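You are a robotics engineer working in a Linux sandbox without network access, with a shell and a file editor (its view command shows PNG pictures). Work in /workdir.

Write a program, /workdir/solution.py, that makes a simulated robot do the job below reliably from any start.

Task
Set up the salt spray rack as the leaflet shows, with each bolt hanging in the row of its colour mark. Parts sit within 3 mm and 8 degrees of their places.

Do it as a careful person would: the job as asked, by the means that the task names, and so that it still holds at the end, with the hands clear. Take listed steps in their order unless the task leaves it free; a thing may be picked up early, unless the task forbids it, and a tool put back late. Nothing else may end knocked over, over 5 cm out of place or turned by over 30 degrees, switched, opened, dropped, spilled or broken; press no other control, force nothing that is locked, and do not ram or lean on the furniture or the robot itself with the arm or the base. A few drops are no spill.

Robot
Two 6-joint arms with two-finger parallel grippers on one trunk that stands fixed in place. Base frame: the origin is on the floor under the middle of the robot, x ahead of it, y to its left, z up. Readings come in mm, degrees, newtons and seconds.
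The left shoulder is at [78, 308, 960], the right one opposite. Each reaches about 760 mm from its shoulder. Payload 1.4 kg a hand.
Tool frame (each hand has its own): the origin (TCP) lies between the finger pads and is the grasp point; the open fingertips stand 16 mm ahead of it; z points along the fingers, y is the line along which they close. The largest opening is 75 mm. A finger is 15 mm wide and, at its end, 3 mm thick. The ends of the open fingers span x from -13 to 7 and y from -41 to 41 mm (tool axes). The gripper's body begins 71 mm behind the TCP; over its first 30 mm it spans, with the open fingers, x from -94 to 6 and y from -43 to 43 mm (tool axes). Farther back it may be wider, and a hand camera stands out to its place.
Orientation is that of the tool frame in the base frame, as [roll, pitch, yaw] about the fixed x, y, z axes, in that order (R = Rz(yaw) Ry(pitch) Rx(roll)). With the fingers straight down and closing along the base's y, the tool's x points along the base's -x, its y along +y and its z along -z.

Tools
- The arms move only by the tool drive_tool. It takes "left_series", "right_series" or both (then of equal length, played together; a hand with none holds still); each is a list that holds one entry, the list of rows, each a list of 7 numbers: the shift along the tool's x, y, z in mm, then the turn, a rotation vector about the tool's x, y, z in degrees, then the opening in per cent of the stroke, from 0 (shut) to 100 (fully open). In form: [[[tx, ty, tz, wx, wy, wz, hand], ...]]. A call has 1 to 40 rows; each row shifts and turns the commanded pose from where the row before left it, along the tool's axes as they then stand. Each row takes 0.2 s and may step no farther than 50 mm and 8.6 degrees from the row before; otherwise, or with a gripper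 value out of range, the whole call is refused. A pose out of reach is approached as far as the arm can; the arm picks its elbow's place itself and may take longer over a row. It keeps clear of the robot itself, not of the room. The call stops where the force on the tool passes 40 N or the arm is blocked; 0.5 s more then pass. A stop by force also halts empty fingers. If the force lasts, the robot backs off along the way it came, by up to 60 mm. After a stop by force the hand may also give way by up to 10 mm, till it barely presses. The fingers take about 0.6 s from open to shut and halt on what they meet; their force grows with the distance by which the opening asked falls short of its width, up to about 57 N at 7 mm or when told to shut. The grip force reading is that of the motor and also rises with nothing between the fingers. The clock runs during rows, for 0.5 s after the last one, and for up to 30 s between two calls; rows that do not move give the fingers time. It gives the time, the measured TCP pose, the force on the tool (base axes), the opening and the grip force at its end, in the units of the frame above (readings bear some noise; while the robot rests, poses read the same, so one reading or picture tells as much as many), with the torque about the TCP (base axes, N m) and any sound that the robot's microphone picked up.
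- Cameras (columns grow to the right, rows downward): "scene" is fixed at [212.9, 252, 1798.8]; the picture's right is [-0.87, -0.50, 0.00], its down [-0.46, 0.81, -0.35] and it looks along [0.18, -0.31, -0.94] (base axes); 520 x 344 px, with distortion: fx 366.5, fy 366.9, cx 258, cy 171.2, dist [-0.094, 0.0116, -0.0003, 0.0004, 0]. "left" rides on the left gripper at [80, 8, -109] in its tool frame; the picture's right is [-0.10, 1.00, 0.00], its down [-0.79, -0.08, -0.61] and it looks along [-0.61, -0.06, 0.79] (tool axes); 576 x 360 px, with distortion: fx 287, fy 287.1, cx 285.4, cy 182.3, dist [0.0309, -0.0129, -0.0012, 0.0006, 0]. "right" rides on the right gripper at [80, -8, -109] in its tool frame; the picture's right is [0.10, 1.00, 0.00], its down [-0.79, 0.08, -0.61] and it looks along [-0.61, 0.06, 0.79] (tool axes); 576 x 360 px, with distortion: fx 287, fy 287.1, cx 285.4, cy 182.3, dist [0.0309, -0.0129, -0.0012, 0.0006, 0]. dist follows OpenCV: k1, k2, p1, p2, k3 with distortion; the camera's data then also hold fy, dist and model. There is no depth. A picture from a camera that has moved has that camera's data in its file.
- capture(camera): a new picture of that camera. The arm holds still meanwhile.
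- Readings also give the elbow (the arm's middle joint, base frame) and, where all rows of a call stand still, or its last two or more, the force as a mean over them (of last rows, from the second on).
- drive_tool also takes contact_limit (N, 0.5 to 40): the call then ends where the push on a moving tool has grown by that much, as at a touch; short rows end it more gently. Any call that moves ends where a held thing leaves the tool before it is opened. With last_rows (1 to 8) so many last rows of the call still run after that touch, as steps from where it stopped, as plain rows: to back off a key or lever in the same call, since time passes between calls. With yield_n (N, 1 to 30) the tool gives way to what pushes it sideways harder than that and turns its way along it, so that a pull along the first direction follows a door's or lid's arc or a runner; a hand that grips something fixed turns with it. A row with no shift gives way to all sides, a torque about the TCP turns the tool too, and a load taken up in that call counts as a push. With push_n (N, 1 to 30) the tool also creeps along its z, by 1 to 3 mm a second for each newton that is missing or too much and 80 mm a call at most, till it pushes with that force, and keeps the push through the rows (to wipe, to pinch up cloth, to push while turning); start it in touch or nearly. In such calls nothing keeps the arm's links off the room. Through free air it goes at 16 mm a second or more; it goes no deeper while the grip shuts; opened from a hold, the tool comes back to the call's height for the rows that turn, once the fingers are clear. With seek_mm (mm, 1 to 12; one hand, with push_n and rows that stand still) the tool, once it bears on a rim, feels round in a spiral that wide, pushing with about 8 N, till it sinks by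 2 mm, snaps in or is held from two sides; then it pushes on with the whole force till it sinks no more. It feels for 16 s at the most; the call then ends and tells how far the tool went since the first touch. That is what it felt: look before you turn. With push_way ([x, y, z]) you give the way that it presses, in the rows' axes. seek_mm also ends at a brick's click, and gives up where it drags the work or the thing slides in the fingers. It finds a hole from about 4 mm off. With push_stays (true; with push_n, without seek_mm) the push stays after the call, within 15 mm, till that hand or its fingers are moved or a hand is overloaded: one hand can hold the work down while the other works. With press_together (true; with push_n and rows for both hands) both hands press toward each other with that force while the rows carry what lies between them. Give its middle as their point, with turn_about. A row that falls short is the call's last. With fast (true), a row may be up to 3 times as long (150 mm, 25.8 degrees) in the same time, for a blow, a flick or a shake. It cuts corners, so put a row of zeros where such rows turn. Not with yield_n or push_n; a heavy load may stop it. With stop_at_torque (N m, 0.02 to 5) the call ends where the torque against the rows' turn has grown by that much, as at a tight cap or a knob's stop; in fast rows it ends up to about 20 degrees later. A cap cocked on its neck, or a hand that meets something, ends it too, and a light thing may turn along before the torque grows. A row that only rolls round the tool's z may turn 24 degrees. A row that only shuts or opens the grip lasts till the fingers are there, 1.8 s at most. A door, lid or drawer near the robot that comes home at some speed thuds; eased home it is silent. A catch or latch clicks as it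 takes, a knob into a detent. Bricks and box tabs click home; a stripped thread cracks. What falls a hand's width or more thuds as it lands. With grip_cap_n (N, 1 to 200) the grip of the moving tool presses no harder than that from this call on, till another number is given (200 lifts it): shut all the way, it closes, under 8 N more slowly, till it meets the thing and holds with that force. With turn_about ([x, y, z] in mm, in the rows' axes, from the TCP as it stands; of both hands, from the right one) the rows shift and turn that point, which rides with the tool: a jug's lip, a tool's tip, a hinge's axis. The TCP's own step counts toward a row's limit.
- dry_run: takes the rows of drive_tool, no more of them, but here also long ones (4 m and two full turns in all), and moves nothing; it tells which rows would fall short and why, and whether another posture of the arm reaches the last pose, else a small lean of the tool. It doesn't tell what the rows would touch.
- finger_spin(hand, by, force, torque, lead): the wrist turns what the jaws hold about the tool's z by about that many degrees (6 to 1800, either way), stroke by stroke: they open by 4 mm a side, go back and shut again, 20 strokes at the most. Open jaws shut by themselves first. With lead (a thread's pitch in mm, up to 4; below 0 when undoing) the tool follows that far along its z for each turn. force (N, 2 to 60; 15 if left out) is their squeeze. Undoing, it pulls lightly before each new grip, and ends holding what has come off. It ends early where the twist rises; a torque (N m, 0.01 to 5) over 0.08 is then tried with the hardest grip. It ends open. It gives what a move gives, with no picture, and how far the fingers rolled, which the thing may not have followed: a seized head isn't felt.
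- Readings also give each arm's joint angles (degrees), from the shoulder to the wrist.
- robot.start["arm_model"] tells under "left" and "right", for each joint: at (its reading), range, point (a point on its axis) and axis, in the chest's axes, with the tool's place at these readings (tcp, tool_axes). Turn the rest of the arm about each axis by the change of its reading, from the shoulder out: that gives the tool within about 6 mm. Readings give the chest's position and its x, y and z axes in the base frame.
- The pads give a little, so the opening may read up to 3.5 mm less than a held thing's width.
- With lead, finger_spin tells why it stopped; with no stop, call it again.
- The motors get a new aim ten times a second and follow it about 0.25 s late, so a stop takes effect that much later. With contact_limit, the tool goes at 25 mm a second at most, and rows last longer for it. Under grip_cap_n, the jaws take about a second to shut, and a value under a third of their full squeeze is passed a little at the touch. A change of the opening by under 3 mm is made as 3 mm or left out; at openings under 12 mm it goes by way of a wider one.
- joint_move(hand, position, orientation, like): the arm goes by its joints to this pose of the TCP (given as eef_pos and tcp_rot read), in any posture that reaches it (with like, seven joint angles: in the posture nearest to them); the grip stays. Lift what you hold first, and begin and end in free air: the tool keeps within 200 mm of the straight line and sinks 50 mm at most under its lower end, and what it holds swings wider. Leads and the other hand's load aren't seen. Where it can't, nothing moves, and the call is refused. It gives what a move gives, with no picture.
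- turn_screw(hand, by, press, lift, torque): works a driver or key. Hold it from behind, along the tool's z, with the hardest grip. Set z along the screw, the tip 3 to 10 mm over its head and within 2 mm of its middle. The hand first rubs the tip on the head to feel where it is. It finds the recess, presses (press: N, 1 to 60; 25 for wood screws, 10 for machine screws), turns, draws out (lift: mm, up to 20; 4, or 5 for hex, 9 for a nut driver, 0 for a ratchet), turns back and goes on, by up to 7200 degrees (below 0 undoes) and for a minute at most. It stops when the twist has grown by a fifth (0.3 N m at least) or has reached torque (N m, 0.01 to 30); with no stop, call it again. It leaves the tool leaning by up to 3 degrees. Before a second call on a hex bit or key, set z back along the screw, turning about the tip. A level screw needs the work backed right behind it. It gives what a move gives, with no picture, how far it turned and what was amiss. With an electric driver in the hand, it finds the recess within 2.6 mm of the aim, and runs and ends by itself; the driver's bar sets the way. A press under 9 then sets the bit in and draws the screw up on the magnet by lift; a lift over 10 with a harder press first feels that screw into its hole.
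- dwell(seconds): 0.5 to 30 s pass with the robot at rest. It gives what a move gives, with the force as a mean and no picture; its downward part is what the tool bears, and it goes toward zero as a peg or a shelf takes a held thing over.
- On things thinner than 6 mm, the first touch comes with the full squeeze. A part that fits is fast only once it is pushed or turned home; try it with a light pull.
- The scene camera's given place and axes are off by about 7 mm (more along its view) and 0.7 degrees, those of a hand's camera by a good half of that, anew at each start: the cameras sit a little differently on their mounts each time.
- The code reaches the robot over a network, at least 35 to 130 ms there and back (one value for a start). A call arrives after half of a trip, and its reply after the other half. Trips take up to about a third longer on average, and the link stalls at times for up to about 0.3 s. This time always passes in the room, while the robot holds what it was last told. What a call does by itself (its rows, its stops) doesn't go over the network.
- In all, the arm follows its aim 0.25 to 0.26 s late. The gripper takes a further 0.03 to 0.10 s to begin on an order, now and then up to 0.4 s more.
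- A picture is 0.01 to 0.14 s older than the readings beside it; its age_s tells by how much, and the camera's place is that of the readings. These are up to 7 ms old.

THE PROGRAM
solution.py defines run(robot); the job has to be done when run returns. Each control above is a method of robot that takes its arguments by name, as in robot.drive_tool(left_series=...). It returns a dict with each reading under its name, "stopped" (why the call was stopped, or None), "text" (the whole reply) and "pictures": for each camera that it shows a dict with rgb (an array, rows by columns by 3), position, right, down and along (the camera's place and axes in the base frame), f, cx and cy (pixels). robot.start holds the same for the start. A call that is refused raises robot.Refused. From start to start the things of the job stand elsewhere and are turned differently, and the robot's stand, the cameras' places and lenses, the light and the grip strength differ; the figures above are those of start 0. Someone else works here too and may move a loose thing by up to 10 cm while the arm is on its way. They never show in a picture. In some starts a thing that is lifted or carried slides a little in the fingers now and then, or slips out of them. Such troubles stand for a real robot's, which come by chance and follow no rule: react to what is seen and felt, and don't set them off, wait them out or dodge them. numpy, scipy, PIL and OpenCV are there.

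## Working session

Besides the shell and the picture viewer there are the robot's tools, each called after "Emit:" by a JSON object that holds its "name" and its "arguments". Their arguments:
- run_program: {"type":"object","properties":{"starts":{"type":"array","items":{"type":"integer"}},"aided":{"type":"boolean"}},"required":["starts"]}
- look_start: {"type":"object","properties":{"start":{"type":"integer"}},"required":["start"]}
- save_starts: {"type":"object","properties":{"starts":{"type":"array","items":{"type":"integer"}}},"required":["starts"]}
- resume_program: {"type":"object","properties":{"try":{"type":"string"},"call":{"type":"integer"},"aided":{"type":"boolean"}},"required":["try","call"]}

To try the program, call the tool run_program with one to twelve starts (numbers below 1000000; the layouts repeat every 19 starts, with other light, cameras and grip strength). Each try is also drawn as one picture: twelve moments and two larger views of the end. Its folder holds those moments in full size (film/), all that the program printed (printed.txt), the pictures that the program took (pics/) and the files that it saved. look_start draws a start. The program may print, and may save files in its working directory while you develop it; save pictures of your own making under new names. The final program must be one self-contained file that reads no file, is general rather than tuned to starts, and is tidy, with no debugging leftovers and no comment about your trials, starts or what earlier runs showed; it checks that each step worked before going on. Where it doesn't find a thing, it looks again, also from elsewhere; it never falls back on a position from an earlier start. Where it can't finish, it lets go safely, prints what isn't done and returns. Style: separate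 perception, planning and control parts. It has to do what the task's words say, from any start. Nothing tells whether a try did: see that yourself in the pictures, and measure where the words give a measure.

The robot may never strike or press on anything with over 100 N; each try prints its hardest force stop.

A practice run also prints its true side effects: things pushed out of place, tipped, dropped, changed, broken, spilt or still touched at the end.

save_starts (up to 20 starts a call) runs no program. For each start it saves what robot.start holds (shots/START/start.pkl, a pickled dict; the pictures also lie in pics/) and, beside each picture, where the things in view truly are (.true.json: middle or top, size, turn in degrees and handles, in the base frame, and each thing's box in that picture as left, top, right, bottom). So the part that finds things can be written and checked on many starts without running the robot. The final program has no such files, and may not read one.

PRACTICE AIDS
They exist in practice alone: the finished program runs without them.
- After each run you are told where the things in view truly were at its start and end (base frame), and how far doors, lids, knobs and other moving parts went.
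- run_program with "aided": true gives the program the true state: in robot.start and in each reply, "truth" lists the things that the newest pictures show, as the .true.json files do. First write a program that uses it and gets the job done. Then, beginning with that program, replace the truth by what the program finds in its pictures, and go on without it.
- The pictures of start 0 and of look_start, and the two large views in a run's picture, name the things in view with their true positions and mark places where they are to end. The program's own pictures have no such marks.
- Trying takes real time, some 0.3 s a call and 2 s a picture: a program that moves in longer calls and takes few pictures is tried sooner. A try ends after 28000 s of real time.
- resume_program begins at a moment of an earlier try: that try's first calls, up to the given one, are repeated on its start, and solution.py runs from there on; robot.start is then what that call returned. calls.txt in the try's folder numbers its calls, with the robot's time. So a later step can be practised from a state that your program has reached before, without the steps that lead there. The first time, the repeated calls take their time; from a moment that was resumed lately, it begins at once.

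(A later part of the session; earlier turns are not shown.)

```bash
cd /workdir; cat src/a_geometry.py src/b_models.py
```

```text
import numpy as np
import cv2
from scipy.linalg import block_diag
from scipy.optimize import linear_sum_assignment
from scipy.spatial import ConvexHull
from scipy.spatial.transform import Rotation

# ======================================================================================
# Geometry (mm and degrees, base frame unless noted)
# ======================================================================================

UP = np.array([0., 0., 1.])


def vec(*values):
    return np.array(values, float)


def norm(v):
    return np.linalg.norm(v, axis=-1)


def unit(v):
    return v / np.maximum(norm(v), 1e-9)[..., None]


def rot(turn):
    """Rotation matrix (or matrices) of a rotation vector."""
    return Rotation.from_rotvec(np.radians(turn)).as_matrix()


def turn_of(matrix):
    """Rotation vector of a rotation matrix."""
    return np.degrees(Rotation.from_matrix(matrix).as_rotvec())


def angle(a, b):
    return np.degrees(np.arccos(np.clip((unit(a) * unit(b)).sum(-1), -1, 1)))


def align(a, b):
    """The smallest rotation that takes direction a to direction b."""
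    return rot(unit(np.cross(a, b)) * angle(a, b)[..., None])


def skew(v):
    return np.cross(np.eye(3), v)


class Pose:
    """A rigid transform; R and p may also hold a whole batch of them."""

    def __init__(self, R=None, p=(0, 0, 0)):
        self.R = np.eye(3) if R is None else np.asarray(R, float)
        self.p = np.zeros(self.R.shape[:-1]) + p

    def __matmul__(self, other):
        return Pose(self.R @ other.R, (self.R @ other.p[..., None])[..., 0] + self.p)

    def __getitem__(self, index):
        return Pose(self.R[index], self.p[index])

    def __call__(self, points):
        if np.ndim(points) == 1:
            return self.R @ np.asarray(points, float) + self.p
        return points @ np.swapaxes(self.R, -1, -2) + self.p[..., None, :]

    @property
    def axis(self):
        return self.R[..., 2]

    def inv(self):
        back = np.swapaxes(self.R, -1, -2)
        return Pose(back, -(back @ self.p[..., None])[..., 0])

    def shifted(self, shift):
        p = self.p + shift
        return Pose(np.broadcast_to(self.R, p.shape[:-1] + (3, 3)), p)

    def moved(self, twist, centre=None):
        """Turned by twist[3:] about a centre (its own origin), then shifted by twist[:3]."""
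        centre = self.p if centre is None else centre
        turn = rot(twist[3:])
        return Pose(turn @ self.R, turn @ (self.p - centre) + centre + twist[:3])

    def twist_to(self, other):
        return np.concatenate([other.p - self.p, turn_of(other.R @ self.R.T)])


def circle(radius, z, count, x=0., y=0., phase=0.):
    a = np.radians(phase + np.arange(count) * 360 / count)
    return np.column_stack([x + radius * np.cos(a), y + radius * np.sin(a), np.full(count, z)])


class Shape:
    """Convex pieces, for sight lines and clearance, and the edges that a camera sees."""

    def __init__(self, step=3.):
        self.step = step
        self.hulls, self.planes, self.cones = [], [], []
        self.points = np.zeros((0, 3))
        self.tangents = np.zeros((0, 3))

    def solid(self, corners):
        corners = np.array(corners, float)
        self.hulls.append(corners)
        self.planes.append(np.unique(ConvexHull(corners).equations.round(5), axis=0))
        return self

    def _mark(self, points, tangents):
        self.points = np.vstack([self.points, points])
        self.tangents = np.vstack([self.tangents, tangents])
        return self

    def _samples(self, a, b):
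        count = max(1, int(round(norm(b - a) / self.step)))
        step = (b - a) / count
        return a + (np.arange(count)[:, None] + .5) * step, np.tile(step, (count, 1))

    def line(self, a, b):
        return self._mark(*self._samples(np.array(a, float), np.array(b, float)))

    def loop(self, corners):
        for a, b in zip(corners, np.roll(corners, 1, axis=0)):
            self.line(a, b)
        return self

    def ring(self, radius, z, x=0., y=0.):
        count = max(14, int(2 * np.pi * radius / self.step))
        along = circle(2 * np.pi * radius / count, 0, count, phase=90)
        return self._mark(circle(radius, z, count, x, y), along)

    def patch(self, x0, x1, y0, y1, z):
        return self.loop([(x0, y0, z), (x1, y0, z), (x1, y1, z), (x0, y1, z)])

    def prism(self, top, z0, foot=False):
        top = np.array(top, float)
        bottom = top * [1, 1, 0] + z0 * UP
        self.solid(np.vstack([top, bottom])).loop(top)
        for a, b in zip(top, bottom):
            self.line(a, b)
        return self.loop(bottom) if foot else self

    def box(self, x0, x1, y0, y1, z0, z1, foot=False):
        return self.prism([(x0, y0, z1), (x1, y0, z1), (x1, y1, z1), (x0, y1, z1)], z0, foot)

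    def cone(self, r0, z0, r1, z1, x=0., y=0.):
        self.cones.append((r0, z0, r1, z1, x, y))
        return self.solid(np.vstack([circle(r0, z0, 14, x, y), circle(r1, z1, 14, x, y)]))

    def edges(self, eye):
        """Edge samples and their steps, with the outlines of the round sides seen from eye."""
        found = [(self.points, self.tangents)]
        for r0, z0, r1, z1, x, y in self.cones:
            cosine = (r0 + (r1 - r0) * (eye[2] - z0) / (z1 - z0)) / (np.hypot(eye[0] - x, eye[1] - y) + 1e-6)
            if abs(cosine) < 1:
                for a in np.arctan2(eye[1] - y, eye[0] - x) + np.arccos(cosine) * vec(-1, 1):
                    out = vec(np.cos(a), np.sin(a), 0)
                    found.append(self._samples(vec(x, y, z0) + r0 * out, vec(x, y, z1) + r1 * out))
        return np.vstack([f[0] for f in found]), np.vstack([f[1] for f in found])

    def hides(self, points, eye, skin=.25):
        """Which points lie behind or inside the shape, seen from eye."""
        hidden = np.zeros(len(points), bool)
        rays = unit(points - eye)
        for hull, planes in zip(self.hulls, self.planes):
            middle = hull.mean(0)
            aside = (middle - eye) @ (middle - eye) - (rays @ (middle - eye)) ** 2
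            near = np.flatnonzero((aside < ((hull - middle) ** 2).sum(1).max()) & ~hidden)
            if len(near):
                at_point = points[near] @ planes[:, :3].T + planes[:, 3] + skin
                at_eye = planes[:, :3] @ eye + planes[:, 3] + skin
                cross = at_point / (at_point - at_eye + 1e-12)
                enter = np.where(at_point > 0, np.where(at_eye > 0, 2, cross), 0).max(1)
                hidden[near] = enter < np.where(at_eye > 0, cross, 1).min(1)
        return hidden


class Body:
    """A shape at a pose."""

    def __init__(self, shape, pose):
        self.shape, self.pose = shape, pose

    def hides(self, points, eye):
        back = self.pose.inv()
        return self.shape.hides(back(points), back(eye))

    def edges(self, eye, others=()):
        """The edge samples that are in sight of eye, and their steps."""
        points, steps = self.shape.edges(self.pose.inv()(eye))
        points, steps = self.pose(points), steps @ self.pose.R.T
        for body in (self, *others):
            seen = ~body.hides(points, eye)
            points, steps = points[seen], steps[seen]
        return points, steps

    def hulls(self):
        return [self.pose(hull) for hull in self.shape.hulls]


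def cell_index(rows, columns, size):
    """Flat index of the nearest cell of a map or picture."""
    rows, columns = (np.maximum(np.minimum(v + .5, n - 1), 0).astype(np.int32) for v, n in zip((rows, columns), size))
    return rows * size[1] + columns


class Relief:
    """A height map of everything that a hand has to keep clear of."""

    CELL = 2.
    CORNER = vec(-100, -900)
    SIZE = (620, 900)

    def __init__(self, bodies, below=None):
        self.heights = np.zeros(self.SIZE, np.float32) if below is None else below.heights.copy()
        self.grown = {}
        for body in bodies:
            for hull, planes in zip(body.hulls(), body.shape.planes):
                normals = planes[:, :3] @ body.pose.R.T
                self._raise(hull, normals, planes[:, 3] - normals @ body.pose.p)

    def _raise(self, hull, normals, offsets):
        low = np.maximum((hull[:, :2].min(0) - self.CORNER) / self.CELL, 0).astype(int)
        high = np.minimum((hull[:, :2].max(0) - self.CORNER) / self.CELL + 2, self.SIZE).astype(int)
        if (high > low).all():
            x = (self.CORNER[0] + self.CELL * np.arange(low[0], high[0]))[:, None, None]
            y = (self.CORNER[1] + self.CELL * np.arange(low[1], high[1]))[None, :, None]
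            slope = np.where(abs(normals[:, 2]) < 1e-4, 1e-4, normals[:, 2])
            levels = -(normals[:, 0] * x + normals[:, 1] * y + offsets) / slope
            top, bottom = levels[..., slope > 0].min(-1), levels[..., slope < 0].max(-1)
            patch = self.heights[low[0]:high[0], low[1]:high[1]]
            np.maximum(patch, np.where(top >= bottom, top, 0), out=patch)

    def gap(self, points, margin=0):
        """Height of the points above all that lies within margin around them."""
        cells = int(round(margin / self.CELL))
        if cells not in self.grown:
            self.grown[cells] = cv2.dilate(self.heights, cv2.getStructuringElement(cv2.MORPH_ELLIPSE, (2 * cells + 1,) * 2))
        rows, columns = ((points[..., k] - self.CORNER[k]) / self.CELL for k in range(2))
        return points[..., 2] - self.grown[cells].take(cell_index(rows, columns, self.SIZE))


# ======================================================================================
# What the things of the job look like (board frame: origin under the board's middle)
# ======================================================================================

TABLE_Z, BOARD_Z, BASE_Z, BLOCK_Z, DECK_Z = 740., 752., 768., 782., 824.
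TABLE = (-234., 466., -600., 600.)
BLOCK = (4.5, 100.5, -341., -189.)
BLOCK_HOLES = [(x, y) for x in (20., 85.) for y in (-205., -265., -325.)]
TUBE_SEAT, FUNNEL_SEAT = (-75., -295.), (-75., -360.)
POST_SEATS = [(-80., 194. + 52 * i) for i in range(4)]
DECK_SEAT = (50., 275., 760.)
LEAFLET_X = 200.
PINS = [(-35., -74.), (-35., -119.)]
POST_HOLES = [(44., -28.), (44., 122.), (-44., -28.), (-44., 122.)]
SOCKET = (28., -98.)
DECK_Y = 47.
ROWS = (45., 0., -45.)
MARK_X = -50.
FINISHES = ('zinc', 'yellow', 'black')
BOLT_TONES = {'zinc': (-.32, -.15), 'yellow': (.45, -.25), 'black': (-.32, -1.5)}
MARK_TONES = {'zinc': (-.3, .36), 'yellow': (.45, .2), 'black': (-.3, -.65)}


def board_shape():
    shape = Shape(10).box(-130, 130, -400, 400, TABLE_Z, BOARD_Z, foot=True)
    shape.step = 5
    shape.box(*BLOCK, BOARD_Z, BLOCK_Z, foot=True).box(-92, -68, 181, 363, BOARD_Z, 764, foot=True)
    for x, y in BLOCK_HOLES:
        shape.ring(8.7, BLOCK_Z, x, y)
    for (x, y), half, radius, top in ((TUBE_SEAT, 22, 17.1, 760), (FUNNEL_SEAT, 18.5, 12.7, 766)):
        shape.box(x - half, x + half, y - half, y + half, BOARD_Z, top, foot=True).ring(radius, top, x, y)
    for x in (-1, 1):
        for y in (-1, 1):
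            shape.box(60.5 * x, 68 * x, 120 * y, 148 * y, BOARD_Z, 758).box(40 * x, 68 * x, 140.5 * y, 148 * y, BOARD_Z, 758)
    return shape.box(-127, -107, -85, 85, BOARD_Z - 1, BOARD_Z + .1)


def table_shape():
    return Shape(16).box(*TABLE, TABLE_Z - 30, TABLE_Z)


def leaflet_shape(half=210.):
    """The leaflet on its stand; the origin lies under the middle of its lower edge."""
    side = ((0, TABLE_Z), (0, 746), (148, 1002), (152, 1000), (170, TABLE_Z))
    shape = Shape(12).solid([(x, y, z) for y in (-half, half) for x, z in side])
    return shape.loop([(0, -half, 746), (0, half, 746), (148, half, 1002), (148, -half, 1002)])


def base_shape():
    shape = Shape(4).box(-60, 60, -140, 140, BOARD_Z, BASE_Z, foot=True).ring(16.7, BASE_Z, *SOCKET)
    for x, y in POST_HOLES:
        shape.ring(5.1, BASE_Z, x, y)
    for x, y in PINS:
        shape.cone(6.1, BASE_Z, 6.1, 788, x, y).ring(6.1, 788, x, y)
    for row in ROWS:
        shape.patch(MARK_X - 7, MARK_X + 7, DECK_Y + row - 15, DECK_Y + row + 15, BASE_Z)
    return shape


def deck_shape():
    shape = Shape(4).box(-56, 56, -87, 87, 0, 8, foot=True).box(-4.8, 4.8, -24.7, 24.7, 8, 30, foot=True)
    for side in (-1, 1):
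        for y in (-75, 75):
            shape.ring(5.4, 8, 44 * side, y)
        for y in ROWS:
            shape.ring(8.4, 8, 34 * side, y)
    return shape


def nut_shape():
    return Shape(3).prism(circle(13.6, 14.1, 6), 0, foot=True).ring(9, 14.1).ring(9, 0)


def bolt_shape():
    return Shape(3).prism(circle(13.8, 59.8, 6), 50.8, foot=True).cone(7.8, 0, 7.8, 50.8).ring(7.4, 2)


def post_shape():
    shape = Shape(3).cone(5, 0, 5, 9.7).cone(7.9, 9.7, 7.9, 66).cone(5, 66, 5, 75.4)
    return shape.ring(4.9, .2).ring(7.9, 9.7).ring(7.9, 66).ring(4.9, 75.4)


def tube_shape():
    return Shape(4).cone(16.1, 0, 16.1, 84.8).ring(16.1, 0).ring(16.1, 84.8).ring(13.2, 84.8)


def funnel_shape():
    shape = Shape(4).cone(11.2, 0, 11.2, 8.8).cone(14.2, 8.8, 28, 36.8).cone(28, 36.8, 28, 48)
    return shape.ring(11.2, 0).ring(14.2, 8.8).ring(28, 48).ring(25.9, 48)


class Kind:
    """A sort of part, with its axis along z.

    period: the turn about its axis after which it looks the same (0 if it is round);
    attitudes: the (tilt, spin) in which it may come to rest; force: how hard it is gripped;
    grips: (height on the axis, place along the fingers, spin, width, cost) of the ways to hold it."""

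    def __init__(self, name, shape, count, middle, period, attitudes, force, grips):
        self.name, self.shape, self.count, self.middle = name, shape, count, vec(0, 0, middle)
        self.period, self.force, self.grips = period, force, np.array(grips, float)
        self.skin = np.vstack([shape.points] + [
            circle(r, z, 14, x, y) for r0, z0, r1, z1, x, y in shape.cones
            for r, z in np.linspace((r0, z0), (r1, z1), 2 + int((z1 - z0) / 8))])
        self.length = self.skin[:, 2].max()
        step = np.clip(400 / norm(self.skin - self.middle).max(), 6, 20)
        self.rests = [attitude(heading, tilt, spin) for tilt, spin in attitudes
                      for heading in np.arange(0, 360 if tilt % 180 else period or 1, step)]
        self.spins = Pose(rot(np.arange(0, 360, period or 15)[:, None] * UP))


def attitude(heading, tilt=0., spin=0.):
    return Rotation.from_euler('ZYZ', (heading, tilt, spin), degrees=True).as_matrix()


def hexagon_grips(height, places):
    return [(height, place, spin, 27.7 * np.cos(np.radians(30 - abs(spin))), cost + extra)
            for place, extra in places for spin, cost in ((0, 0), (15, 6), (-15, 6), (30, 5))]


NUT = Kind('nut', nut_shape(), 2, 7, 60, [(0, 0), (20, 30), (38, 0), (38, 30), (60, 30), (90, 30)],
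           45, hexagon_grips(7, ((11, 0), (8, .5))))
BOLT = Kind('bolt', bolt_shape(), 6, 36, 60, [(0, 0), (72, 30), (85, 30), (90, 30), (99, 30), (180, 0)],
            200, hexagon_grips(55, ((11, 0), (8, .5))))
POST = Kind('post', post_shape(), 4, 38, 0, [(0, 0), (78, 0), (90, 0)], 200, [(58, 6, 0, 16, 0), (58, 12, 0, 16, 2)])
DECK = Kind('deck', deck_shape(), 1, 4, 180, [(0, 0)], 200, [(20, 8, 0, 50, 0), (20, 8, 90, 10, 0)])
TUBE = Kind('tube', tube_shape(), 1, 42.5, 0, [(tilt, 0) for tilt in (0, 25, 38, 50, 64, 80, 90, 100, 115, 130, 180)],
            20, [(72, 6, 0, 31, 0), (72, 11, 0, 31, 1)])
FUNNEL = Kind('funnel', funnel_shape(), 1, 28, 0, [(0, 0), (52, 0), (66, 0), (80, 0), (180, 0)],
              12, [(43, 11, 0, 56, 0), (43, 8, 0, 56, 1)])
KINDS = (NUT, BOLT, POST, DECK, TUBE, FUNNEL)


class Part(Body):
    """A part of the rack; a bolt also has a finish. studied: it was searched for and found in its old place."""

    def __init__(self, kind, pose, finish=None):
        super().__init__(kind.shape, pose)
        self.kind, self.finish, self.studied = kind, finish, False

    @property
    def middle(self):
        return self.pose(self.kind.middle)


# ======================================================================================
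# The robot's build
# ======================================================================================

FINGER_TIP = 15.5
FULL_OPENING = 75.


def finger_section(z, opening):
    """Corners of a finger's cross section at z (tool frame): front outer, front inner, back inner, back outer."""
    outer = opening / 2 + np.interp(-z, [-FINGER_TIP, 11.1, 52.8], [2.6, 7.3, 24.5])
    inner = opening / 2 + .037 * (FINGER_TIP - z)
    back = -7.5 - .84 * (FINGER_TIP - z)
    return np.array([(5.8, outer, z), (5.8, inner, z), (back, inner, z), (back, outer, z)])


def hand_shape(opening):
    """The fingers and the body of a gripper, in its tool frame."""
    shape = Shape(2.5)
    for side in (-1, 1):
        tip, neck, heel, root = (finger_section(z, opening) * [1, side, 1] for z in (FINGER_TIP, -11.1, -52.8, -66))
        for lower, upper in ((tip, neck), (neck, heel), (heel, root)):
            shape.solid(np.vstack([lower, upper]))
        shape.line(tip[0], neck[0]).line(neck[0], heel[0]).line(tip[2], heel[2]).line(tip[0], tip[1])
    half = max(opening / 2 + 25, 43)
    return shape.solid([(x, y, z) for x in (-94, 6) for y in (-half, half) for z in (-62, -100)])


def hand_probes(opening, side):
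    """Points on a hand for clearance checks (tool frame), in groups by the gap that they should keep."""
    def fingers(levels):
        rows = [np.linspace(section[a], section[b], 2 + int(norm(section[a] - section[b]) / 12))
                for section in (finger_section(z, opening) for z in levels) for a, b in ((0, 3), (1, 2))]
        return np.vstack(rows + [row * [1, -1, 1] for row in rows])

    half = max(opening / 2 + 25, 43)
    body = [(x, y, -62) for x in np.linspace(-94, 6, 7) for y in np.linspace(-half, half, 7)]
    body += [(x, y, z) for x in (-94, 6) for y in np.linspace(-43, 43, 5) for z in (-80, -100)]
    motor = np.vstack([circle(32, z, 8, -HAND_ASIDE) for z in (-120, -150, -180)])
    cube = np.array([(x, y, z) for x in (-14, 0, 14) for y in (-14, 0, 14) for z in (-26, 1)])
    camera = cube @ rot([0, -37.6, 0]).T + (80, 8 * side, -109)
    stick = np.linspace((0, 4 * side, -114), (70, 8 * side, -114), 5)
    return [fingers((FINGER_TIP, 10, 4)), fingers((-3, -11, -20, -30, -41, -53)), np.vstack([body, motor, camera, stick])]


PLATFORM = Shape().box(-70, 155, -441, 441, 815, 860)
JOINT_LOW = vec(-148, -88, 2, -88, 2, -118)
JOINT_HIGH = vec(173, 118, 175, 88, 178, 118)
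UPPER_ARM, FOREARM, FOREARM_DROP, WRIST, HAND, HAND_ASIDE = 264., 245., 60., 74., 166.3, 44.
FINGERS_DOWN = np.diag([-1., 1., -1.])


def tool_turn(heading, tilt=0., bank=0.):
    """Tool orientation: fingers down, banked sideways, tilted ahead, turned to a heading."""
    angles = np.stack(np.broadcast_arrays(bank, -np.asarray(tilt), heading), -1)
    turns = Rotation.from_euler('xyz', angles.reshape(-1, 3), degrees=True).as_matrix()
    return turns.reshape(angles.shape + (3,)) @ FINGERS_DOWN


class Kinematics:
    """Closed-form kinematics of one arm; side is 1 for the left and -1 for the right."""

    def __init__(self, side):
        self.side = side
        self.foot = vec(60, 300 * side, 960)

    def links(self, joints):
        """The tool's pose, and the places of the elbow and the wrist."""
        q = np.radians(np.moveaxis(np.asarray(joints, float), -1, 0))[..., None]
        out = np.cos(q[0]) * vec(1, 0, 0) - self.side * np.sin(q[0]) * vec(0, 1, 0)
        rise = np.pi / 2 - q[1] - q[2]
        elbow = self.foot + out * (20 + UPPER_ARM * np.sin(q[1])) + UP * UPPER_ARM * np.cos(q[1])
        wrist = (elbow + out * (FOREARM * np.cos(rise) - FOREARM_DROP * np.sin(rise))
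                 + UP * (FOREARM * np.sin(rise) + FOREARM_DROP * np.cos(rise)))
        pitch, swing = np.pi / 2 - q[3] + rise, self.side * (q[4] - np.pi / 2)
        down = np.sin(pitch) * out - np.cos(pitch) * UP
        z = np.cos(swing) * down + np.sin(swing) * np.cross(UP, out)
        back = -np.cos(pitch) * out - np.sin(pitch) * UP
        x = np.cos(q[5]) * back - self.side * np.sin(q[5]) * np.cross(z, back)
        tool = Pose(np.stack([x, np.cross(z, x), z], -1), wrist + WRIST * down + HAND * z + HAND_ASIDE * x)
        return tool, elbow, wrist

    def forward(self, joints):
        return self.links(joints)[0]

    def inverse(self, tool):
        """Joint angles for a pose (or a batch); NaN where it is out of reach."""
        x, z = tool.R[..., 0], tool.R[..., 2]
        centre = tool.p - HAND_ASIDE * x - HAND * z - self.foot
        out = unit(centre * [1, 1, 0])
        swing = np.arcsin(np.clip((z * np.cross(UP, out)).sum(-1), -1, 1))
        pitch = np.arctan2((z * out).sum(-1), -z[..., 2])
        u = norm(centre[..., :2]) - WRIST * np.sin(pitch) - 20
        v = centre[..., 2] + WRIST * np.cos(pitch)
        span = np.hypot(u, v)
        with np.errstate(invalid='ignore'):
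            lift = np.arctan2(v, u) + np.arccos(
                (span ** 2 + UPPER_ARM ** 2 - FOREARM ** 2 - FOREARM_DROP ** 2) / (2 * span * UPPER_ARM))
        rise = (np.arctan2(v - UPPER_ARM * np.sin(lift), u - UPPER_ARM * np.cos(lift))
                - np.arctan2(FOREARM_DROP, FOREARM))
        back = -np.cos(pitch)[..., None] * out - np.sin(pitch)[..., None] * UP
        roll = np.arctan2((x * np.cross(z, back)).sum(-1), (x * back).sum(-1))
        return np.degrees(np.stack([
            -self.side * np.arctan2(out[..., 1], out[..., 0]), np.pi / 2 - lift, lift - rise,
            np.pi / 2 - pitch + rise, np.pi / 2 + self.side * swing, -self.side * roll], -1))

    def jacobian(self, joints):
        """Twist of the tool for a degree of each joint."""
        here, there = self.forward(joints), self.forward(joints + .01 * np.eye(6))
        return np.hstack([there.p - here.p, turn_of(there.R @ here.R.T)]).T / .01

    @staticmethod
    def slack(joints):
        """Degrees to the nearest joint limit or to a stretched elbow; negative beyond."""
        low = np.maximum(JOINT_LOW, [-100, -40, 22, -88, 25, -118])
        high = np.minimum(JOINT_HIGH, [100, 118, 160, 88, 155, 118])
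        return np.nan_to_num(np.minimum(joints - low, high - joints).min(-1), nan=-99)
```

```bash
cd /workdir; cat src/f_plan.py src/f_task.py
```

```text
# ======================================================================================
# Planning: clearance and routes
# ======================================================================================

CROWDED = 1000.
CEILING = 850.
GAPS = (((2, .5), (4, 1.5), (8, 2)), ((2, 2), (6, 5), (12, 8)), ((6, 5), (12, 11), (22, 20)))


def crowding(relief, tool, probes):
    """A cost for hand poses: nothing in free space, a little near things, CROWDED in collision."""
    cost = np.zeros(len(tool.p))
    for points, levels in zip(probes, GAPS):
        open_ = np.flatnonzero(cost < CROWDED)
        placed = tool[open_](points)
        for (aside, below), price in zip(levels[::-1], (1., 4., CROWDED)):
            near = (relief.gap(placed, aside) < below).any(1)
            open_, placed = open_[near], placed[near]
            cost[open_] += price
    return cost


def arm_is_clear(relief, kinematics, joints):
    """Whether wrist and forearm keep well clear at these joint angles."""
    tool, elbow, wrist = kinematics.links(joints)
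    housing = tool(vec(-HAND_ASIDE, 0, -HAND))
    out = unit((wrist - kinematics.foot) * [1, 1, 0])
    points = np.stack([housing, housing + 45 * out, wrist, (wrist + housing) / 2 + 45 * out, (wrist + elbow) / 2], -2)
    return (relief.gap(points, 44) > 45).all(-1)


def joint_line(a, b, step):
    return np.linspace(a, b, 2 + int(np.abs(b - a).max() / step))


def plan_route(relief, tracker, start, goal, probes, load=None):
    """Joint waypoints from start to goal that keep clear and travel above the loose things."""
    kinematics = tracker.kinematics
    outline = np.vstack([group[::3] for group in probes] + ([] if load is None else [load]))

    def price(a, b):
        joints = joint_line(a, b, 1.5)
        tool = tracker.pose(joints)
        points = tool(outline)
        cost = crowding(relief, tool, probes) + CROWDED * ~arm_is_clear(relief, kinematics, joints)
        if load is not None:
            held = tool(load)
            cost += CROWDED * (relief.gap(held, 2) < 1).any(1) + 4 * (relief.gap(held, 12) < 12).any(1)
        travel = np.diff(points, axis=0)
        low = np.clip((CEILING - points[1:, :, 2]) / 20, 0, 2)
        return (norm(travel).max(1).sum() / 100 + (low * norm(travel[..., :2])).max(1).sum() / 15
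                + cost[1:-1].sum() * (1 if cost[1:-1].max(initial=0) >= CROWDED else .3))

    def stops(joints):
        pose = tracker.pose(joints)
        inward = unit((kinematics.foot - pose.p) * [1, 1, 0])
        shifts = [rise * UP + back * inward for rise in (30, 65, 100, 140) for back in (0, .8 * rise)]
        found = tracker.readings(pose.shifted(np.array(shifts)))
        return [(joints, 0.)] + [(q, price(joints, q)) for q in found[kinematics.slack(found) > 1]]

    best = (price(start, goal), [start, goal])
    if best[0] > 1 + norm(tracker.pose(start).p - tracker.pose(goal).p) / 70:
        pairs = sorted(((ca + cb, a, b) for a, ca in stops(start) for b, cb in stops(goal)), key=lambda pair: pair[0])
        for ends, a, b in pairs:
            if ends + 1 < best[0]:
                middle = (a + b) / 2
                high = vec(middle[0], 10, 80, 65, 90, middle[5])
                best = min(best, (ends + price(a, b), [start, a, b, goal]), key=lambda option: option[0])
                if best[0] >= CROWDED / 20:
                    best = min(best, (ends + price(a, high) + price(high, b), [start, a, high, b, goal]),
                               key=lambda option: option[0])
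    return best[1] if best[0] < CROWDED else None


# ======================================================================================
# Planning: where to look from
# ======================================================================================

def plan_views(world, tracker, sample, targets, limit, rng, near=330.):
    """Joint readings from which a hand's camera sees the targets, each from three sides if it can.

    sample is any view of that camera, posed in the tool frame."""
    relief, side = world.relief(), tracker.kinematics.side
    count = 5000
    places = targets[rng.integers(len(targets), size=count)] * [1, 1, 0] + rng.uniform((-260, -170, 870), (40, 170, 990), (count, 3))
    outward = places - tracker.kinematics.foot
    tools = Pose(tool_turn(np.degrees(np.arctan2(outward[:, 1], outward[:, 0])) + rng.uniform(-80, 80, count),
                           rng.uniform(-20, 35, count)), places)
    joints = tracker.readings(tools)
    good = (tracker.kinematics.slack(joints) > 6) & (places[:, 1] * side > -150)
    tools, joints = tools[good], joints[good]
    outline = tools(np.vstack(hand_probes(FULL_OPENING, side))[::3])
    good = ((relief.gap(outline, 44) > 30) & (outline[..., 2] > CEILING + 10)).all(1) & arm_is_clear(relief, tracker.kinematics, joints)
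    tools, joints = tools[good][:700], joints[good][:700]
    eyes, back = tools(sample.pose.p), tools.inv()
    landmarks = np.vstack([body.pose(body.shape.points[::6]) for body in world.fixtures[1:]])
    anchored = np.clip(sample.sees(back(landmarks)).sum(1) / 35, 0, 1) ** 2
    rays = eyes[:, None] - targets
    worth = sample.sees(back(targets)) * np.minimum(near / norm(rays), 1) ** 2 * anchored[:, None]
    for aside in circle(22, 0, 4):
        worth *= .5 + .5 * sample.sees(back(targets + aside))
    for distance in (30, 55, 90):
        worth *= relief.gap(targets + unit(rays) * distance) > 0
    need, chosen = np.ones(len(targets)), []
    while len(joints) and len(chosen) < limit:
        gain = worth @ need
        best = gain.argmax()
        if gain[best] < .035 * len(targets) * (len(chosen) > 2):
            break
        chosen.append(joints[best])
        need = need * (1 - .55 * worth[best])
        worth = worth * np.where(worth[best] > .3, np.clip(angle(rays, rays[best]) / 25, 0, 1), 1)
    tour = [tracker.joints]
    while chosen:
        tour.append(chosen.pop(int(np.argmin([norm(q - tour[-1]) for q in chosen]))))
    return tour[1:]


# ======================================================================================
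# Planning: how to grip a part and where to set it down on its way
# ======================================================================================

PITCHES = np.concatenate([np.arange(-140, -79, 15), np.arange(-70, 71, 5), np.arange(80, 141, 15)])
STAND_OFF = 38.
PICK_PLAY, RELEASE_PLAY = 13., 7.
HOP_COST = 14.


def holds_of(kind, grip):
    """The tool's poses in the part's frame for one grip at all pitches, and what they cost."""
    height, place, spin, _, cost = grip
    turns = tool_turn(spin, PITCHES)
    return Pose(turns, height * UP - turns @ vec(-1.5, 0, place)), cost / 2 + np.minimum(abs(PITCHES) / 40, 2) ** 2


def ease(relief, tracker, tools, opening, rise):
    """The cost of working at these tool poses: coming along the fingers, and going up by rise."""
    kinematics, probes = tracker.kinematics, hand_probes(opening, tracker.kinematics.side)
    cost = np.zeros(len(tools.p))
    for back, up, share in ((0, 0, 1), (0, rise, .3), (STAND_OFF, 0, .3), (14, 0, .3), (0, rise / 2, .3)):
        index = np.flatnonzero(cost < CROWDED)
        poses = tools[index].shifted(up * UP - back * tools.axis[index])
        joints = tracker.readings(poses)
        slack = kinematics.slack(joints)
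        cost[index[slack < 2]] = CROWDED
        index, poses, joints, slack = index[slack >= 2], poses[slack >= 2], joints[slack >= 2], slack[slack >= 2]
        if len(index):
            tight = crowding(relief, poses, probes) + CROWDED * ~arm_is_clear(relief, kinematics, joints)
            awkward = (np.maximum(14 - slack, 0) / 6 + np.maximum(72 - joints[:, 2], 0) / 9
                       + abs(joints[:, 4] - 90) / 60 + abs(joints[:, 5]) / 150)
            cost[index] += np.where(tight >= CROWDED, CROWDED, share * (tight + awkward))
    return cost


def hold_costs(relief, tracker, kind, pose, play, rise):
    """For each way to hold a part at this pose: the least cost, and the turn about its axis that has it."""
    costs = []
    for grip in kind.grips:
        holds, price = holds_of(kind, grip)
        tools = pose @ kind.spins[:, None] @ holds
        cost = ease(relief, tracker, Pose(tools.R.reshape(-1, 3, 3), tools.p.reshape(-1, 3)),
                    min(grip[3] + play, FULL_OPENING), rise)
        costs.append(cost.reshape(-1, len(PITCHES)) + price)
    return np.hstack(costs).min(0), np.hstack(costs).argmin(0)


def way_out(relief, part):
    """How far a part has to be lifted to come clear of what surrounds it."""
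    return max(0., 15 - relief.gap(part.pose(part.kind.skin), 4).min())


def clear_spots(world, relief, foot, count):
    """Level places with much room around them, within easy reach."""
    places = world.board(grid(-190, 150, -560, 560, 0, 10).reshape(-1, 3))
    places[:, 2] = -relief.gap(places)
    level = np.all([abs(relief.gap(places + aside)) < 1 for aside in (*circle(42, 0, 8), *circle(20, 0, 4))], 0)
    room = sum(np.clip(relief.gap(places, margin) / 20 + 1, 0, 1) for margin in (44, 60, 80, 110))
    merit = np.where(level & (relief.gap(places, 44) > -1) & (abs(places[:, 2] - TABLE_Z - 6) < 8),
                     room - abs(norm((places - foot)[:, :2]) - 380) / 70, -np.inf)
    spots = []
    while len(spots) < count and merit.max() > -2:
        spots.append(places[merit.argmax()])
        merit[norm(places - spots[-1]) < 90] = -np.inf
    return spots


def set_down(kind, turn, spot):
    """The pose of a part that touches the ground with its middle over a spot."""
    return Pose(turn, spot - turn @ kind.middle * [1, 1, 0] - (kind.skin @ turn.T)[:, 2].min() * UP)


def stations(world, relief, part, foot):
    """Where a part can be set down for a new grip, as (cost, site)."""
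    kind, found = part.kind, []
    spins = (0, 30) if kind.period == 60 else (0,)
    if kind in (BOLT, POST):
        holes = [hole for hole in BLOCK_HOLES if relief.gap(world.board(vec(*hole, BLOCK_Z + 1)), 22) > 0]
        found += [(0, Site(world.block, Pose(attitude(spin), (*hole, BOARD_Z)), BLOCK_Z - BOARD_Z, 8))
                  for hole in holes for spin in spins]
    for spot in clear_spots(world, relief, foot, 0 if kind is DECK else 3):
        if kind is not POST:
            found += [(25 if kind is BOLT else 0, Site(FLOOR, set_down(kind, attitude(spin), spot))) for spin in spins]
        for heading in range(0, 360, 45):
            if kind is NUT:
                found += [(3 + tilt / 6, Site(FLOOR, set_down(kind, attitude(heading, tilt, 30), spot),
                                              lands=set_down(kind, attitude(heading + 30), spot))) for tilt in (25, 40)]
            else:
                found.append((6, Site(FLOOR, set_down(kind, attitude(heading, {BOLT: 85, FUNNEL: 66}.get(kind, 90), 30), spot))))
    return found


def drop_places(world, relief, part, foot):
    """Where a part can be let go on the ground just as it is held, as (cost, site)."""
    return [(60, Site(FLOOR, set_down(part.kind, part.pose.R, spot))) for spot in clear_spots(world, relief, foot, 3)]


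class Hop:
    """One carry of a part: which tracker's arm does it, the tool's pose in the part's frame, the width held, and where to."""

    def __init__(self, cost, part, tracker, hold, width, play, site):
        self.cost, self.part, self.tracker, self.site = cost, part, tracker, site
        self.hold, self.width, self.play = hold, width, play


def plan_hop(world, trackers, part, goal, play, whim):
    """The first carry on the cheapest way that brings the part to its goal (to any free place if that is None).

    play: how much wider than the part the fingers open; whim(count): extra costs that vary the choice of grip."""
    kind, relief = part.kind, world.relief(part)

    def costs(pose, play, rise):
        found = [hold_costs(relief, tracker, kind, pose, play, rise) for tracker in trackers]
        return np.concatenate([cost for cost, _ in found]), np.concatenate([spin for _, spin in found])

    def put_costs(site):
        return costs(site.pose.shifted(site.slide * UP), RELEASE_PLAY, site.depth + 10 - site.slide)[0]

    take, spins = costs(part.pose, play, way_out(relief, part))
    take += whim(len(take))
    sites, onward = [goal], [put_costs(goal) if goal else np.full(len(take), CROWDED)]
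    if take.min() < CROWDED and (take + onward[0]).min() > 2 * HOP_COST:
        stops = [stop for tracker in trackers for stop in stations(world, relief, part, tracker.kinematics.foot)
                 if goal or norm(stop[1].pose(kind.middle) - part.middle) > 60]
        puts = np.reshape([put_costs(site) + price + HOP_COST for price, site in stops], (len(stops), len(take)))
        takes = np.reshape([costs(site.lands or site.pose, PICK_PLAY, site.depth + 15)[0] for _, site in stops], puts.shape)
        rest = (takes + (onward[0] if goal else 0)).min(1)
        rest = np.minimum(rest, ((takes[:, None] + puts).min(2) + rest).min(1, initial=np.inf))
        sites += [site for _, site in stops]
        onward += list(puts + rest[:, None])
    total = take + np.array(onward)
    site, choice = np.unravel_index(total.argmin(), total.shape)
    if total.min() >= CROWDED:
        return None
    arm, grip, pitch = np.unravel_index(choice, (len(trackers), len(kind.grips), len(PITCHES)))
    print('  hop', round(total.min(), 1), 'direct', round(total[0].min(), 1), 'arm', trackers[arm].kinematics.side, kind.grips[grip], PITCHES[pitch], 'goal' if site == 0 else (sites[site].pose.p, sites[site].pose.axis))  # DEBUG
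    hold = kind.spins[spins[choice]] @ holds_of(kind, kind.grips[grip])[0][pitch]
    return Hop(total.min(), part, trackers[arm], hold, kind.grips[grip][3], play, sites[site])


def plan_put(relief, tracker, held, opening, site):
    """The cost of setting the held part down at a site, and the turn about its axis that suits the arm best."""
    seats = site.pose @ held.kind.spins
    cost = ease(relief, tracker, seats.shifted(site.slide * UP) @ held.pose.inv(),
                min(opening + RELEASE_PLAY, FULL_OPENING), site.depth + 10 - site.slide)
    return cost.min(), held.kind.spins[cost.argmin()]


def release_height(relief, tool, opening, side):
    """How far above this pose the tool has to stay for its fingers to open freely."""
    fingers = np.vstack([np.vstack(hand_probes(width, side)[:2]) for width in (opening, opening + RELEASE_PLAY)])
    return np.clip(1 - relief.gap(tool(fingers)).min(), 0, 10)


def roomy_opening(relief, tool, least, side):
    """An opening of least or more that brings the fingers no nearer to anything, here and on their way out."""
    poses = tool.shifted(-np.outer((0, 12, 24), tool.axis))
    openings = np.minimum(least + vec(0, 4, 8), FULL_OPENING)
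    costs = [crowding(relief, poses, hand_probes(opening, side)).sum() for opening in openings]
    return max(opening for opening, cost in zip(openings, costs) if opening == openings[0] or cost <= min(costs[0], 20))
```

```bash
cd /workdir; cat src/g_arm.py src/h_worker.py
```

```text
# ======================================================================================
# Control: one arm
# ======================================================================================

class Arm:
    """Drives one arm by joint readings, with its joints' friction and sag allowed for."""

    def __init__(self, robot, name):
        self.robot, self.name = robot, name
        self.side = 1 if name == 'left' else -1
        self.kinematics = Kinematics(self.side)
        self.tracker = HandTracker(self.kinematics)
        self.lean, self.order = np.zeros(6), FULL_OPENING
        self._read(robot.start)
        self.command = self.joints

    def _read(self, reply):
        self.reply = reply  # DEBUG
        turn = Rotation.from_euler('xyz', reply[self.name + '_tcp_rot'], degrees=True).as_matrix()
        self.reading = Pose(turn, reply[self.name + '_eef_pos'])
        self.joints = self.kinematics.inverse(self.reading)
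        if np.isnan(self.joints).any():
            self.joints = np.delete(reply[self.name + '_joint angles'], 2)
        self.opening = reply[self.name + '_opening']
        self.tracker.follow(self.joints, self.lean)

    @property
    def pose(self):
        """The true pose of the tool."""
        return self.tracker.pose()

    def play(self, commands, opening=None, **options):
        """Sends joint commands as rows, one after the other."""
        if opening is not None:
            self.order = float(np.clip(opening, 0, FULL_OPENING))
        rows, last = [], self.kinematics.forward(self.command)
        for command in commands:
            twist = last.twist_to(self.kinematics.forward(command))
            count = 1 + int(max(norm(twist[:3]) / 48, norm(twist[3:]) / 8.3))
            for _ in range(count):
                rows.append([float(v) for v in (*(twist.reshape(2, 3) @ last.R / count).ravel(),
                                                self.order / FULL_OPENING * 100)])
                last = last.moved(twist / count)
        for first in range(0, len(rows), 40):
            reply = self.robot.drive_tool(**{self.name + '_series': [rows[first:first + 40]]}, **options)
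            self._read(reply)
            if reply['stopped']:
                self.command = self.joints
                raise Trouble(f"a move was stopped: {reply['stopped']}")
        self.command = commands[-1]

    def friction(self, joints):
        """How far each joint trails its command; the shoulder trails more the farther out the hand is."""
        reach = norm((self.kinematics.forward(joints).p - self.kinematics.foot)[:2])
        return vec(.3, .3 + reach / 600, .5, .55, .5, .4)

    def trace(self, path, opening=None, free=True):
        """Follows joint readings row by row, leading each joint by its friction.

        Where the path ends in free air, what it falls short by is allowed for in the next moves."""
        commands, at, driven = [], self.joints, np.zeros(6)
        for goal in path:
            moving = abs(goal - at) > .08
            driven, at = np.where(moving, np.sign(goal - at), driven), np.where(moving, goal, at)
            commands.append(goal + driven * self.friction(goal))
        self.lean = np.where(driven, driven, self.lean)
        self.play(commands + commands[-1:], opening)
        miss = norm(self.reading.p - self.kinematics.forward(path[-1]).p)
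        log_trace(self, path, driven, free)  # DEBUG
        if free:
            self.command = self.command + (self.joints - path[-1]) * max(.5, 1 - 4 / max(miss, 1))

    def travel(self, waypoints, opening, speed=36.):
        """Follows straight joint lines at an eased pace (speed in mm a row)."""
        dense = np.vstack([joint_line(a, b, .5) for a, b in zip(waypoints, waypoints[1:])])
        tool = self.kinematics.forward(dense)
        turning = np.maximum(angle(tool.axis[1:], tool.axis[:-1]), angle(tool.R[1:, :, 0], tool.R[:-1, :, 0]))
        length = np.append(0, np.cumsum(np.maximum(norm(np.diff(tool.p, axis=0)), 5 * turning) + 1e-6))
        count = 2 + int(length[-1] / speed)
        pace = np.minimum(1, np.minimum(np.arange(count) + 1, count - np.arange(count)) / 2.5)
        marks = np.cumsum(pace) / pace.sum() * length[-1]
        self.trace(np.column_stack([np.interp(marks, length, column) for column in dense.T]), opening)

    def slide(self, poses, step=10., free=True):
        """Moves the tool along straight lines through true poses (step in mm a row)."""
        path = []
        for start, goal in zip([self.pose, *poses], poses):
            twist = start.twist_to(goal)
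            shares = np.linspace(0, 1, 2 + int(max(norm(twist[:3]), 4 * norm(twist[3:])) / step))[1:]
            path += [self.tracker.readings(start.moved(share * twist)) for share in shares]
        if not np.isfinite(path).all():
            raise Trouble('a place is out of reach')
        self.trace(path, free=free)

    def reach(self, goal, step=10., within=3.):
        """Slides to a pose in free air, and again till it is there."""
        for _ in range(4):
            self.slide([goal], step)
            print('    reach', self.pose.twist_to(goal))  # DEBUG
            if norm(self.pose.p - goal.p) < within:
                break

    def grip(self, opening, force=200):
        """Opens or shuts the fingers, pressing with that force at the most."""
        self.play([self.command] * 2, opening, grip_cap_n=force)


# ======================================================================================
# Control: one hand at work
# ======================================================================================

RESTING = information((1, 1, .25), (1, 1, 2))
SETTLED = information(.45, .7)
STEADY = information(.12, .2)


class Worker:
    """An arm with its camera: looks, takes and sets down.

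    held: the part in the hand, posed in the tool frame; origin: the site from which it was taken."""

    def __init__(self, robot, name, world):
        self.robot, self.world = robot, world
        self.arm = Arm(robot, name)
        self.tracker = self.arm.tracker
        self.camera = HandCamera(self.tracker)
        self.held = self.origin = None
        self.width = 0.
        self.rng = np.random.default_rng(1)

    def picture(self):
        reply = self.robot.capture(camera=self.arm.name)
        self.truth = reply.get('truth')  # DEBUG
        return reply['pictures'][self.arm.name]

    def carried(self):
        """The held part as a body in the room, in a list."""
        return [Part(self.held.kind, self.arm.pose @ self.held.pose, self.held.finish)] if self.held else []

    def calibrate(self):
        shots = []
        for opening in (FULL_OPENING, 40, 0):
            self.arm.grip(opening)
            shots.append((self.picture(), self.arm.opening))
        self.camera.calibrate(shots, self.arm.reading)

    def look(self):
        """A view with its true pose; view.placed tells whether landmarks were seen in it."""
        before = self.arm.pose  # DEBUG
        view, view.placed = self.camera.locate(self.picture(), self.arm.opening, self.world.fixtures,
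                                               self.world.others() + self.carried())
        self.world.platform.pose = self.tracker.ends()[0]
        note('look', self, view, round(view.fit.share, 2), round(view.fit.visible), before.twist_to(self.arm.pose))  # DEBUG
        return view

    def go(self, joints, opening=None):
        """Travels to joint readings by a clear route."""
        if self.arm.kinematics.slack(joints) < 0:
            raise Trouble('a place is out of reach')
        opening = self.arm.order if opening is None else opening
        probes = hand_probes(max(self.arm.opening, opening), self.arm.side)
        load = self.held.pose(self.held.kind.skin[::4]) if self.held else None
        relief = self.world.relief()
        route = plan_route(relief, self.tracker, self.arm.joints, joints, probes, load)
        if route is None and self.arm.pose.p[2] < CEILING + 30:
            self.arm.slide([self.arm.pose.shifted(40 * UP)])
            route = plan_route(relief, self.tracker, self.arm.joints, joints, probes, load)
        if route is None:
            raise Trouble('there is no clear route')
        self.arm.travel(route, opening)

    def park(self):
        """Takes the hand up and out to its side, clear of the work and of the other arm."""
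        joints = self.arm.kinematics.inverse(Pose(tool_turn(20 * self.arm.side), (240, 480 * self.arm.side, 1000)))
        if abs(self.arm.joints - joints).max() > 5:
            self.go(joints)

    def survey(self, targets, limit, near=330.):
        """Views of the targets from several sides."""
        views = []
        for joints in plan_views(self.world, self.tracker, self.camera.sample, targets, limit, self.rng, near):
            try:
                self.go(joints, 0)
            except Trouble:
                continue
            views.append(self.look())
        return [view for view in views if view.placed]

    def has_dropped(self):
        return self.arm.opening < self.width - 5.5

    def inspect(self, belief, rests_at=None):
        """Looks, and finds how the held part sits in the fingers; gives the view and whether the part has slid.

        rests_at is the height of the part's middle where something is felt to bear it."""
        if self.has_dropped():
            raise Trouble(f'the {self.held.kind.name} has slipped out')
        view = self.look()
        self.held.pose = rolled(self.held, self.arm.opening)
        if rests_at is not None:
            part = self.carried()[0]
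            self.held.pose = self.arm.pose.inv() @ part.pose.shifted(np.clip(.7 * (rests_at - part.middle[2]), -2, 2) * UP)
        self.held.pose, slid = fit_held(self.held, view, self.camera.mount, belief)
        check_held(self)  # DEBUG
        return view, slid

    def pick(self, hop):
        """Takes a part and lifts it clear."""
        world, arm, part = self.world, self.arm, hop.part
        relief, planned = world.relief(part), part.pose @ hop.hold
        opening = roomy_opening(relief, planned, hop.width + hop.play, arm.side)
        self.go(self.tracker.readings(planned.shifted(-STAND_OFF * planned.axis)), opening)
        if not world.refit(part, [self.look()]) and not part.studied:
            world.lose(part)
            raise Trouble(f'the {part.kind.name} is not where it was')
        if (norm(planned.twist_to(part.pose @ hop.hold).reshape(2, 3)) > (5, 10)).any():
            raise Trouble(f'the {part.kind.name} has moved')
        if not self.grasp(part.pose @ hop.hold, hop.width, part.kind.force):
            arm.grip(opening)
            self.withdraw()
            world.lose(part)
            raise Trouble(f'the fingers missed the {part.kind.name}')
        world.parts.remove(part)
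        self.held, self.width = Part(part.kind, centred(arm.pose.inv() @ part.pose, hop.hold), part.finish), arm.opening
        self.origin = Site(FLOOR, part.pose, max(way_out(relief, part) - 16, 0))
        self.inspect(RESTING, part.middle[2])
        arm.reach(arm.pose.shifted((self.origin.depth + 18) * UP), 8, 6)

    def grasp(self, tool, width, force):
        """Comes along the open fingers to the tool's pose and shuts them; True if they hold something that wide."""
        arm, lead = self.arm, np.zeros(3)
        arm.slide([tool.shifted(-22 * tool.axis)], 6)
        for attempt in range(6):
            arm.slide([tool.shifted(lead - 14 * tool.axis), tool.shifted(lead)], 4, free=False)
            miss = tool.p - arm.pose.p
            print('    at grip', miss @ tool.R, turn_of(tool.R.T @ arm.pose.R))  # DEBUG
            if (abs(miss @ tool.R) < vec(2.4, 2.4, 2) + .4 * attempt).all():
                arm.grip(0, force)
                print('    gripped', arm.opening, arm.reply[arm.name + '_finger_force'])  # DEBUG
                return width - 6 < arm.opening < width + 4
            lead += np.clip(.7 * miss, -4, 4)
        return False

    def withdraw(self):
        self.arm.slide([self.arm.pose.shifted(-STAND_OFF * self.arm.pose.axis)], 8)

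    def put(self, site):
        """Sets the held part down at a site, lets go and draws back."""
        world, arm = self.world, self.arm
        relief = world.relief()
        self.inspect(SETTLED)
        for _ in range(3):
            cost, spin = plan_put(relief, self.tracker, self.held, arm.opening, site)
            if cost >= CROWDED:
                raise Trouble(f'the hand does not fit where the {self.held.kind.name} is to go')
            above = (site.pose @ spin).shifted((site.depth + 24) * UP) @ self.held.pose.inv()
            self.go(self.tracker.readings(above))
            arm.slide([above.shifted(-14 * UP)], 4)
            view, slid = self.inspect(STEADY)
            if not slid:
                break
        if site.carrier is not FLOOR:
            world.refit(site.carrier, [view], (.7, .7, .2), (.05, .05, .3), self.carried())
        seat = site.pose @ spin
        self.seat(self.enter(seat, site.depth) if site.depth else seat, seat, site)
        self.release(site)

    def height_over(self, seat):
        """How far the held part still has to sink to a seat."""
        skin = self.held.kind.skin
        return ((self.arm.pose @ self.held.pose)(skin) - seat(skin))[:, 2].mean()

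    def steer(self, aim, heights, step):
        """Moves the held part through these heights over a pose; it may meet something on the way."""
        self.arm.slide([aim.shifted(height * UP) @ self.held.pose.inv() for height in heights], step, free=False)

    def enter(self, seat, depth):
        """Gets the held part into its hole, or over its pin: where it meets the rim, it is lifted, aimed anew
        and lowered again, in widening circles. Gives the aim with which it went in."""
        lead = np.zeros(6)
        print('    hover', seat.twist_to(self.arm.pose @ self.held.pose))  # DEBUG
        for attempt in range(24):
            trial = np.append(circle(np.clip(.25 * (attempt - 2), 0, 2), 0, 1, phase=137 * attempt), np.zeros(3))
            aim, height = seat.moved(lead + trial), np.inf
            for press in (8, 13, 18, 23):
                self.steer(aim, [depth + 9, depth - press] if press == 8 else [depth - press], 3)
                before, height = height, self.height_over(seat)
                print('    peck', attempt, press, seat.twist_to(self.arm.pose @ self.held.pose), 'lead', lead + trial, self.arm.reply[self.arm.name + '_wrist_force'])  # DEBUG
                if height < depth - 5:
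                    return aim
                if before - height < 1.5:
                    break
            if abs(height - depth) > 1.5:
                self.inspect(RESTING, seat(self.held.kind.middle)[2] + depth)
            else:
                self.inspect(STEADY)
            error = seat.twist_to(self.arm.pose @ self.held.pose) - trial
            print('      seen', error + trial)  # DEBUG
            lead -= np.clip(error * vec(.6, .6, 0, .3, .3, .5), -3, 3)
        raise Trouble(f'the {self.held.kind.name} does not go into its place')

    def seat(self, aim, seat, site):
        """Lowers the held part till it is borne, or as far as the fingers have room."""
        floor = release_height(self.world.relief(), seat @ self.held.pose.inv(), self.arm.opening, self.arm.side)
        height = self.height_over(seat)
        for press in (1, 5, 9, 13):
            self.steer(aim, [floor - press], 5)
            before, height = height, self.height_over(seat)
            print('    down', floor, seat.twist_to(self.arm.pose @ self.held.pose), self.arm.reply[self.arm.name + '_wrist_force'])  # DEBUG
            if height < floor + 1 or height < floor + 4 and before - height < 1:
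                return
        if height > floor + 4 + site.slide:
            raise Trouble(f'the {self.held.kind.name} sticks on its way down')

    def release(self, site):
        """Lets go, draws back along the fingers and checks that the part stands at the site."""
        world, arm = self.world, self.arm
        part = Part(self.held.kind, site.lands or site.pose, self.held.finish)
        arm.grip(roomy_opening(world.relief(), arm.pose, arm.opening + RELEASE_PLAY + 2, arm.side))
        self.held = None
        world.parts.append(part)
        self.withdraw()
        if not world.refit(part, [self.look()], (1.5, 1.5, 1) if site.depth else (4, 4, 1), (1.5, 1.5, 6)):
            world.lose(part)
            raise Trouble(f'the {part.kind.name} does not show where it was set down')
        print('    placed', np.array(site.error(part)))  # DEBUG

    def recover(self):
        """After trouble: sets down what the hand still holds, or notes where it has left the hand."""
        world, arm, tried = self.world, self.arm, []
        while self.held:
            arm.play([arm.command] * 4)
            part, relief, foot = self.carried()[0], world.relief(), arm.kinematics.foot
            options = [(5, self.origin)] + stations(world, relief, part, foot) + drop_places(world, relief, part, foot)
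            options = [(price + plan_put(relief, self.tracker, self.held, arm.opening, site)[0], site)
                       for price, site in options if all(norm(site.pose.p - other.pose.p) > 1 for other in tried)]
            cost, site = min(options, key=lambda option: option[0], default=(CROWDED, None))
            if self.has_dropped() or cost >= CROWDED or len(tried) > 3:
                arm.grip(arm.opening + RELEASE_PLAY)
                self.held = None
                world.hints.append(part.middle)
                return
            tried.append(site)
            try:
                arm.reach(arm.pose.shifted(way_out(relief, part) * UP), 8, 6)
                self.put(site)
            except Trouble as trouble:
                print(trouble)
```

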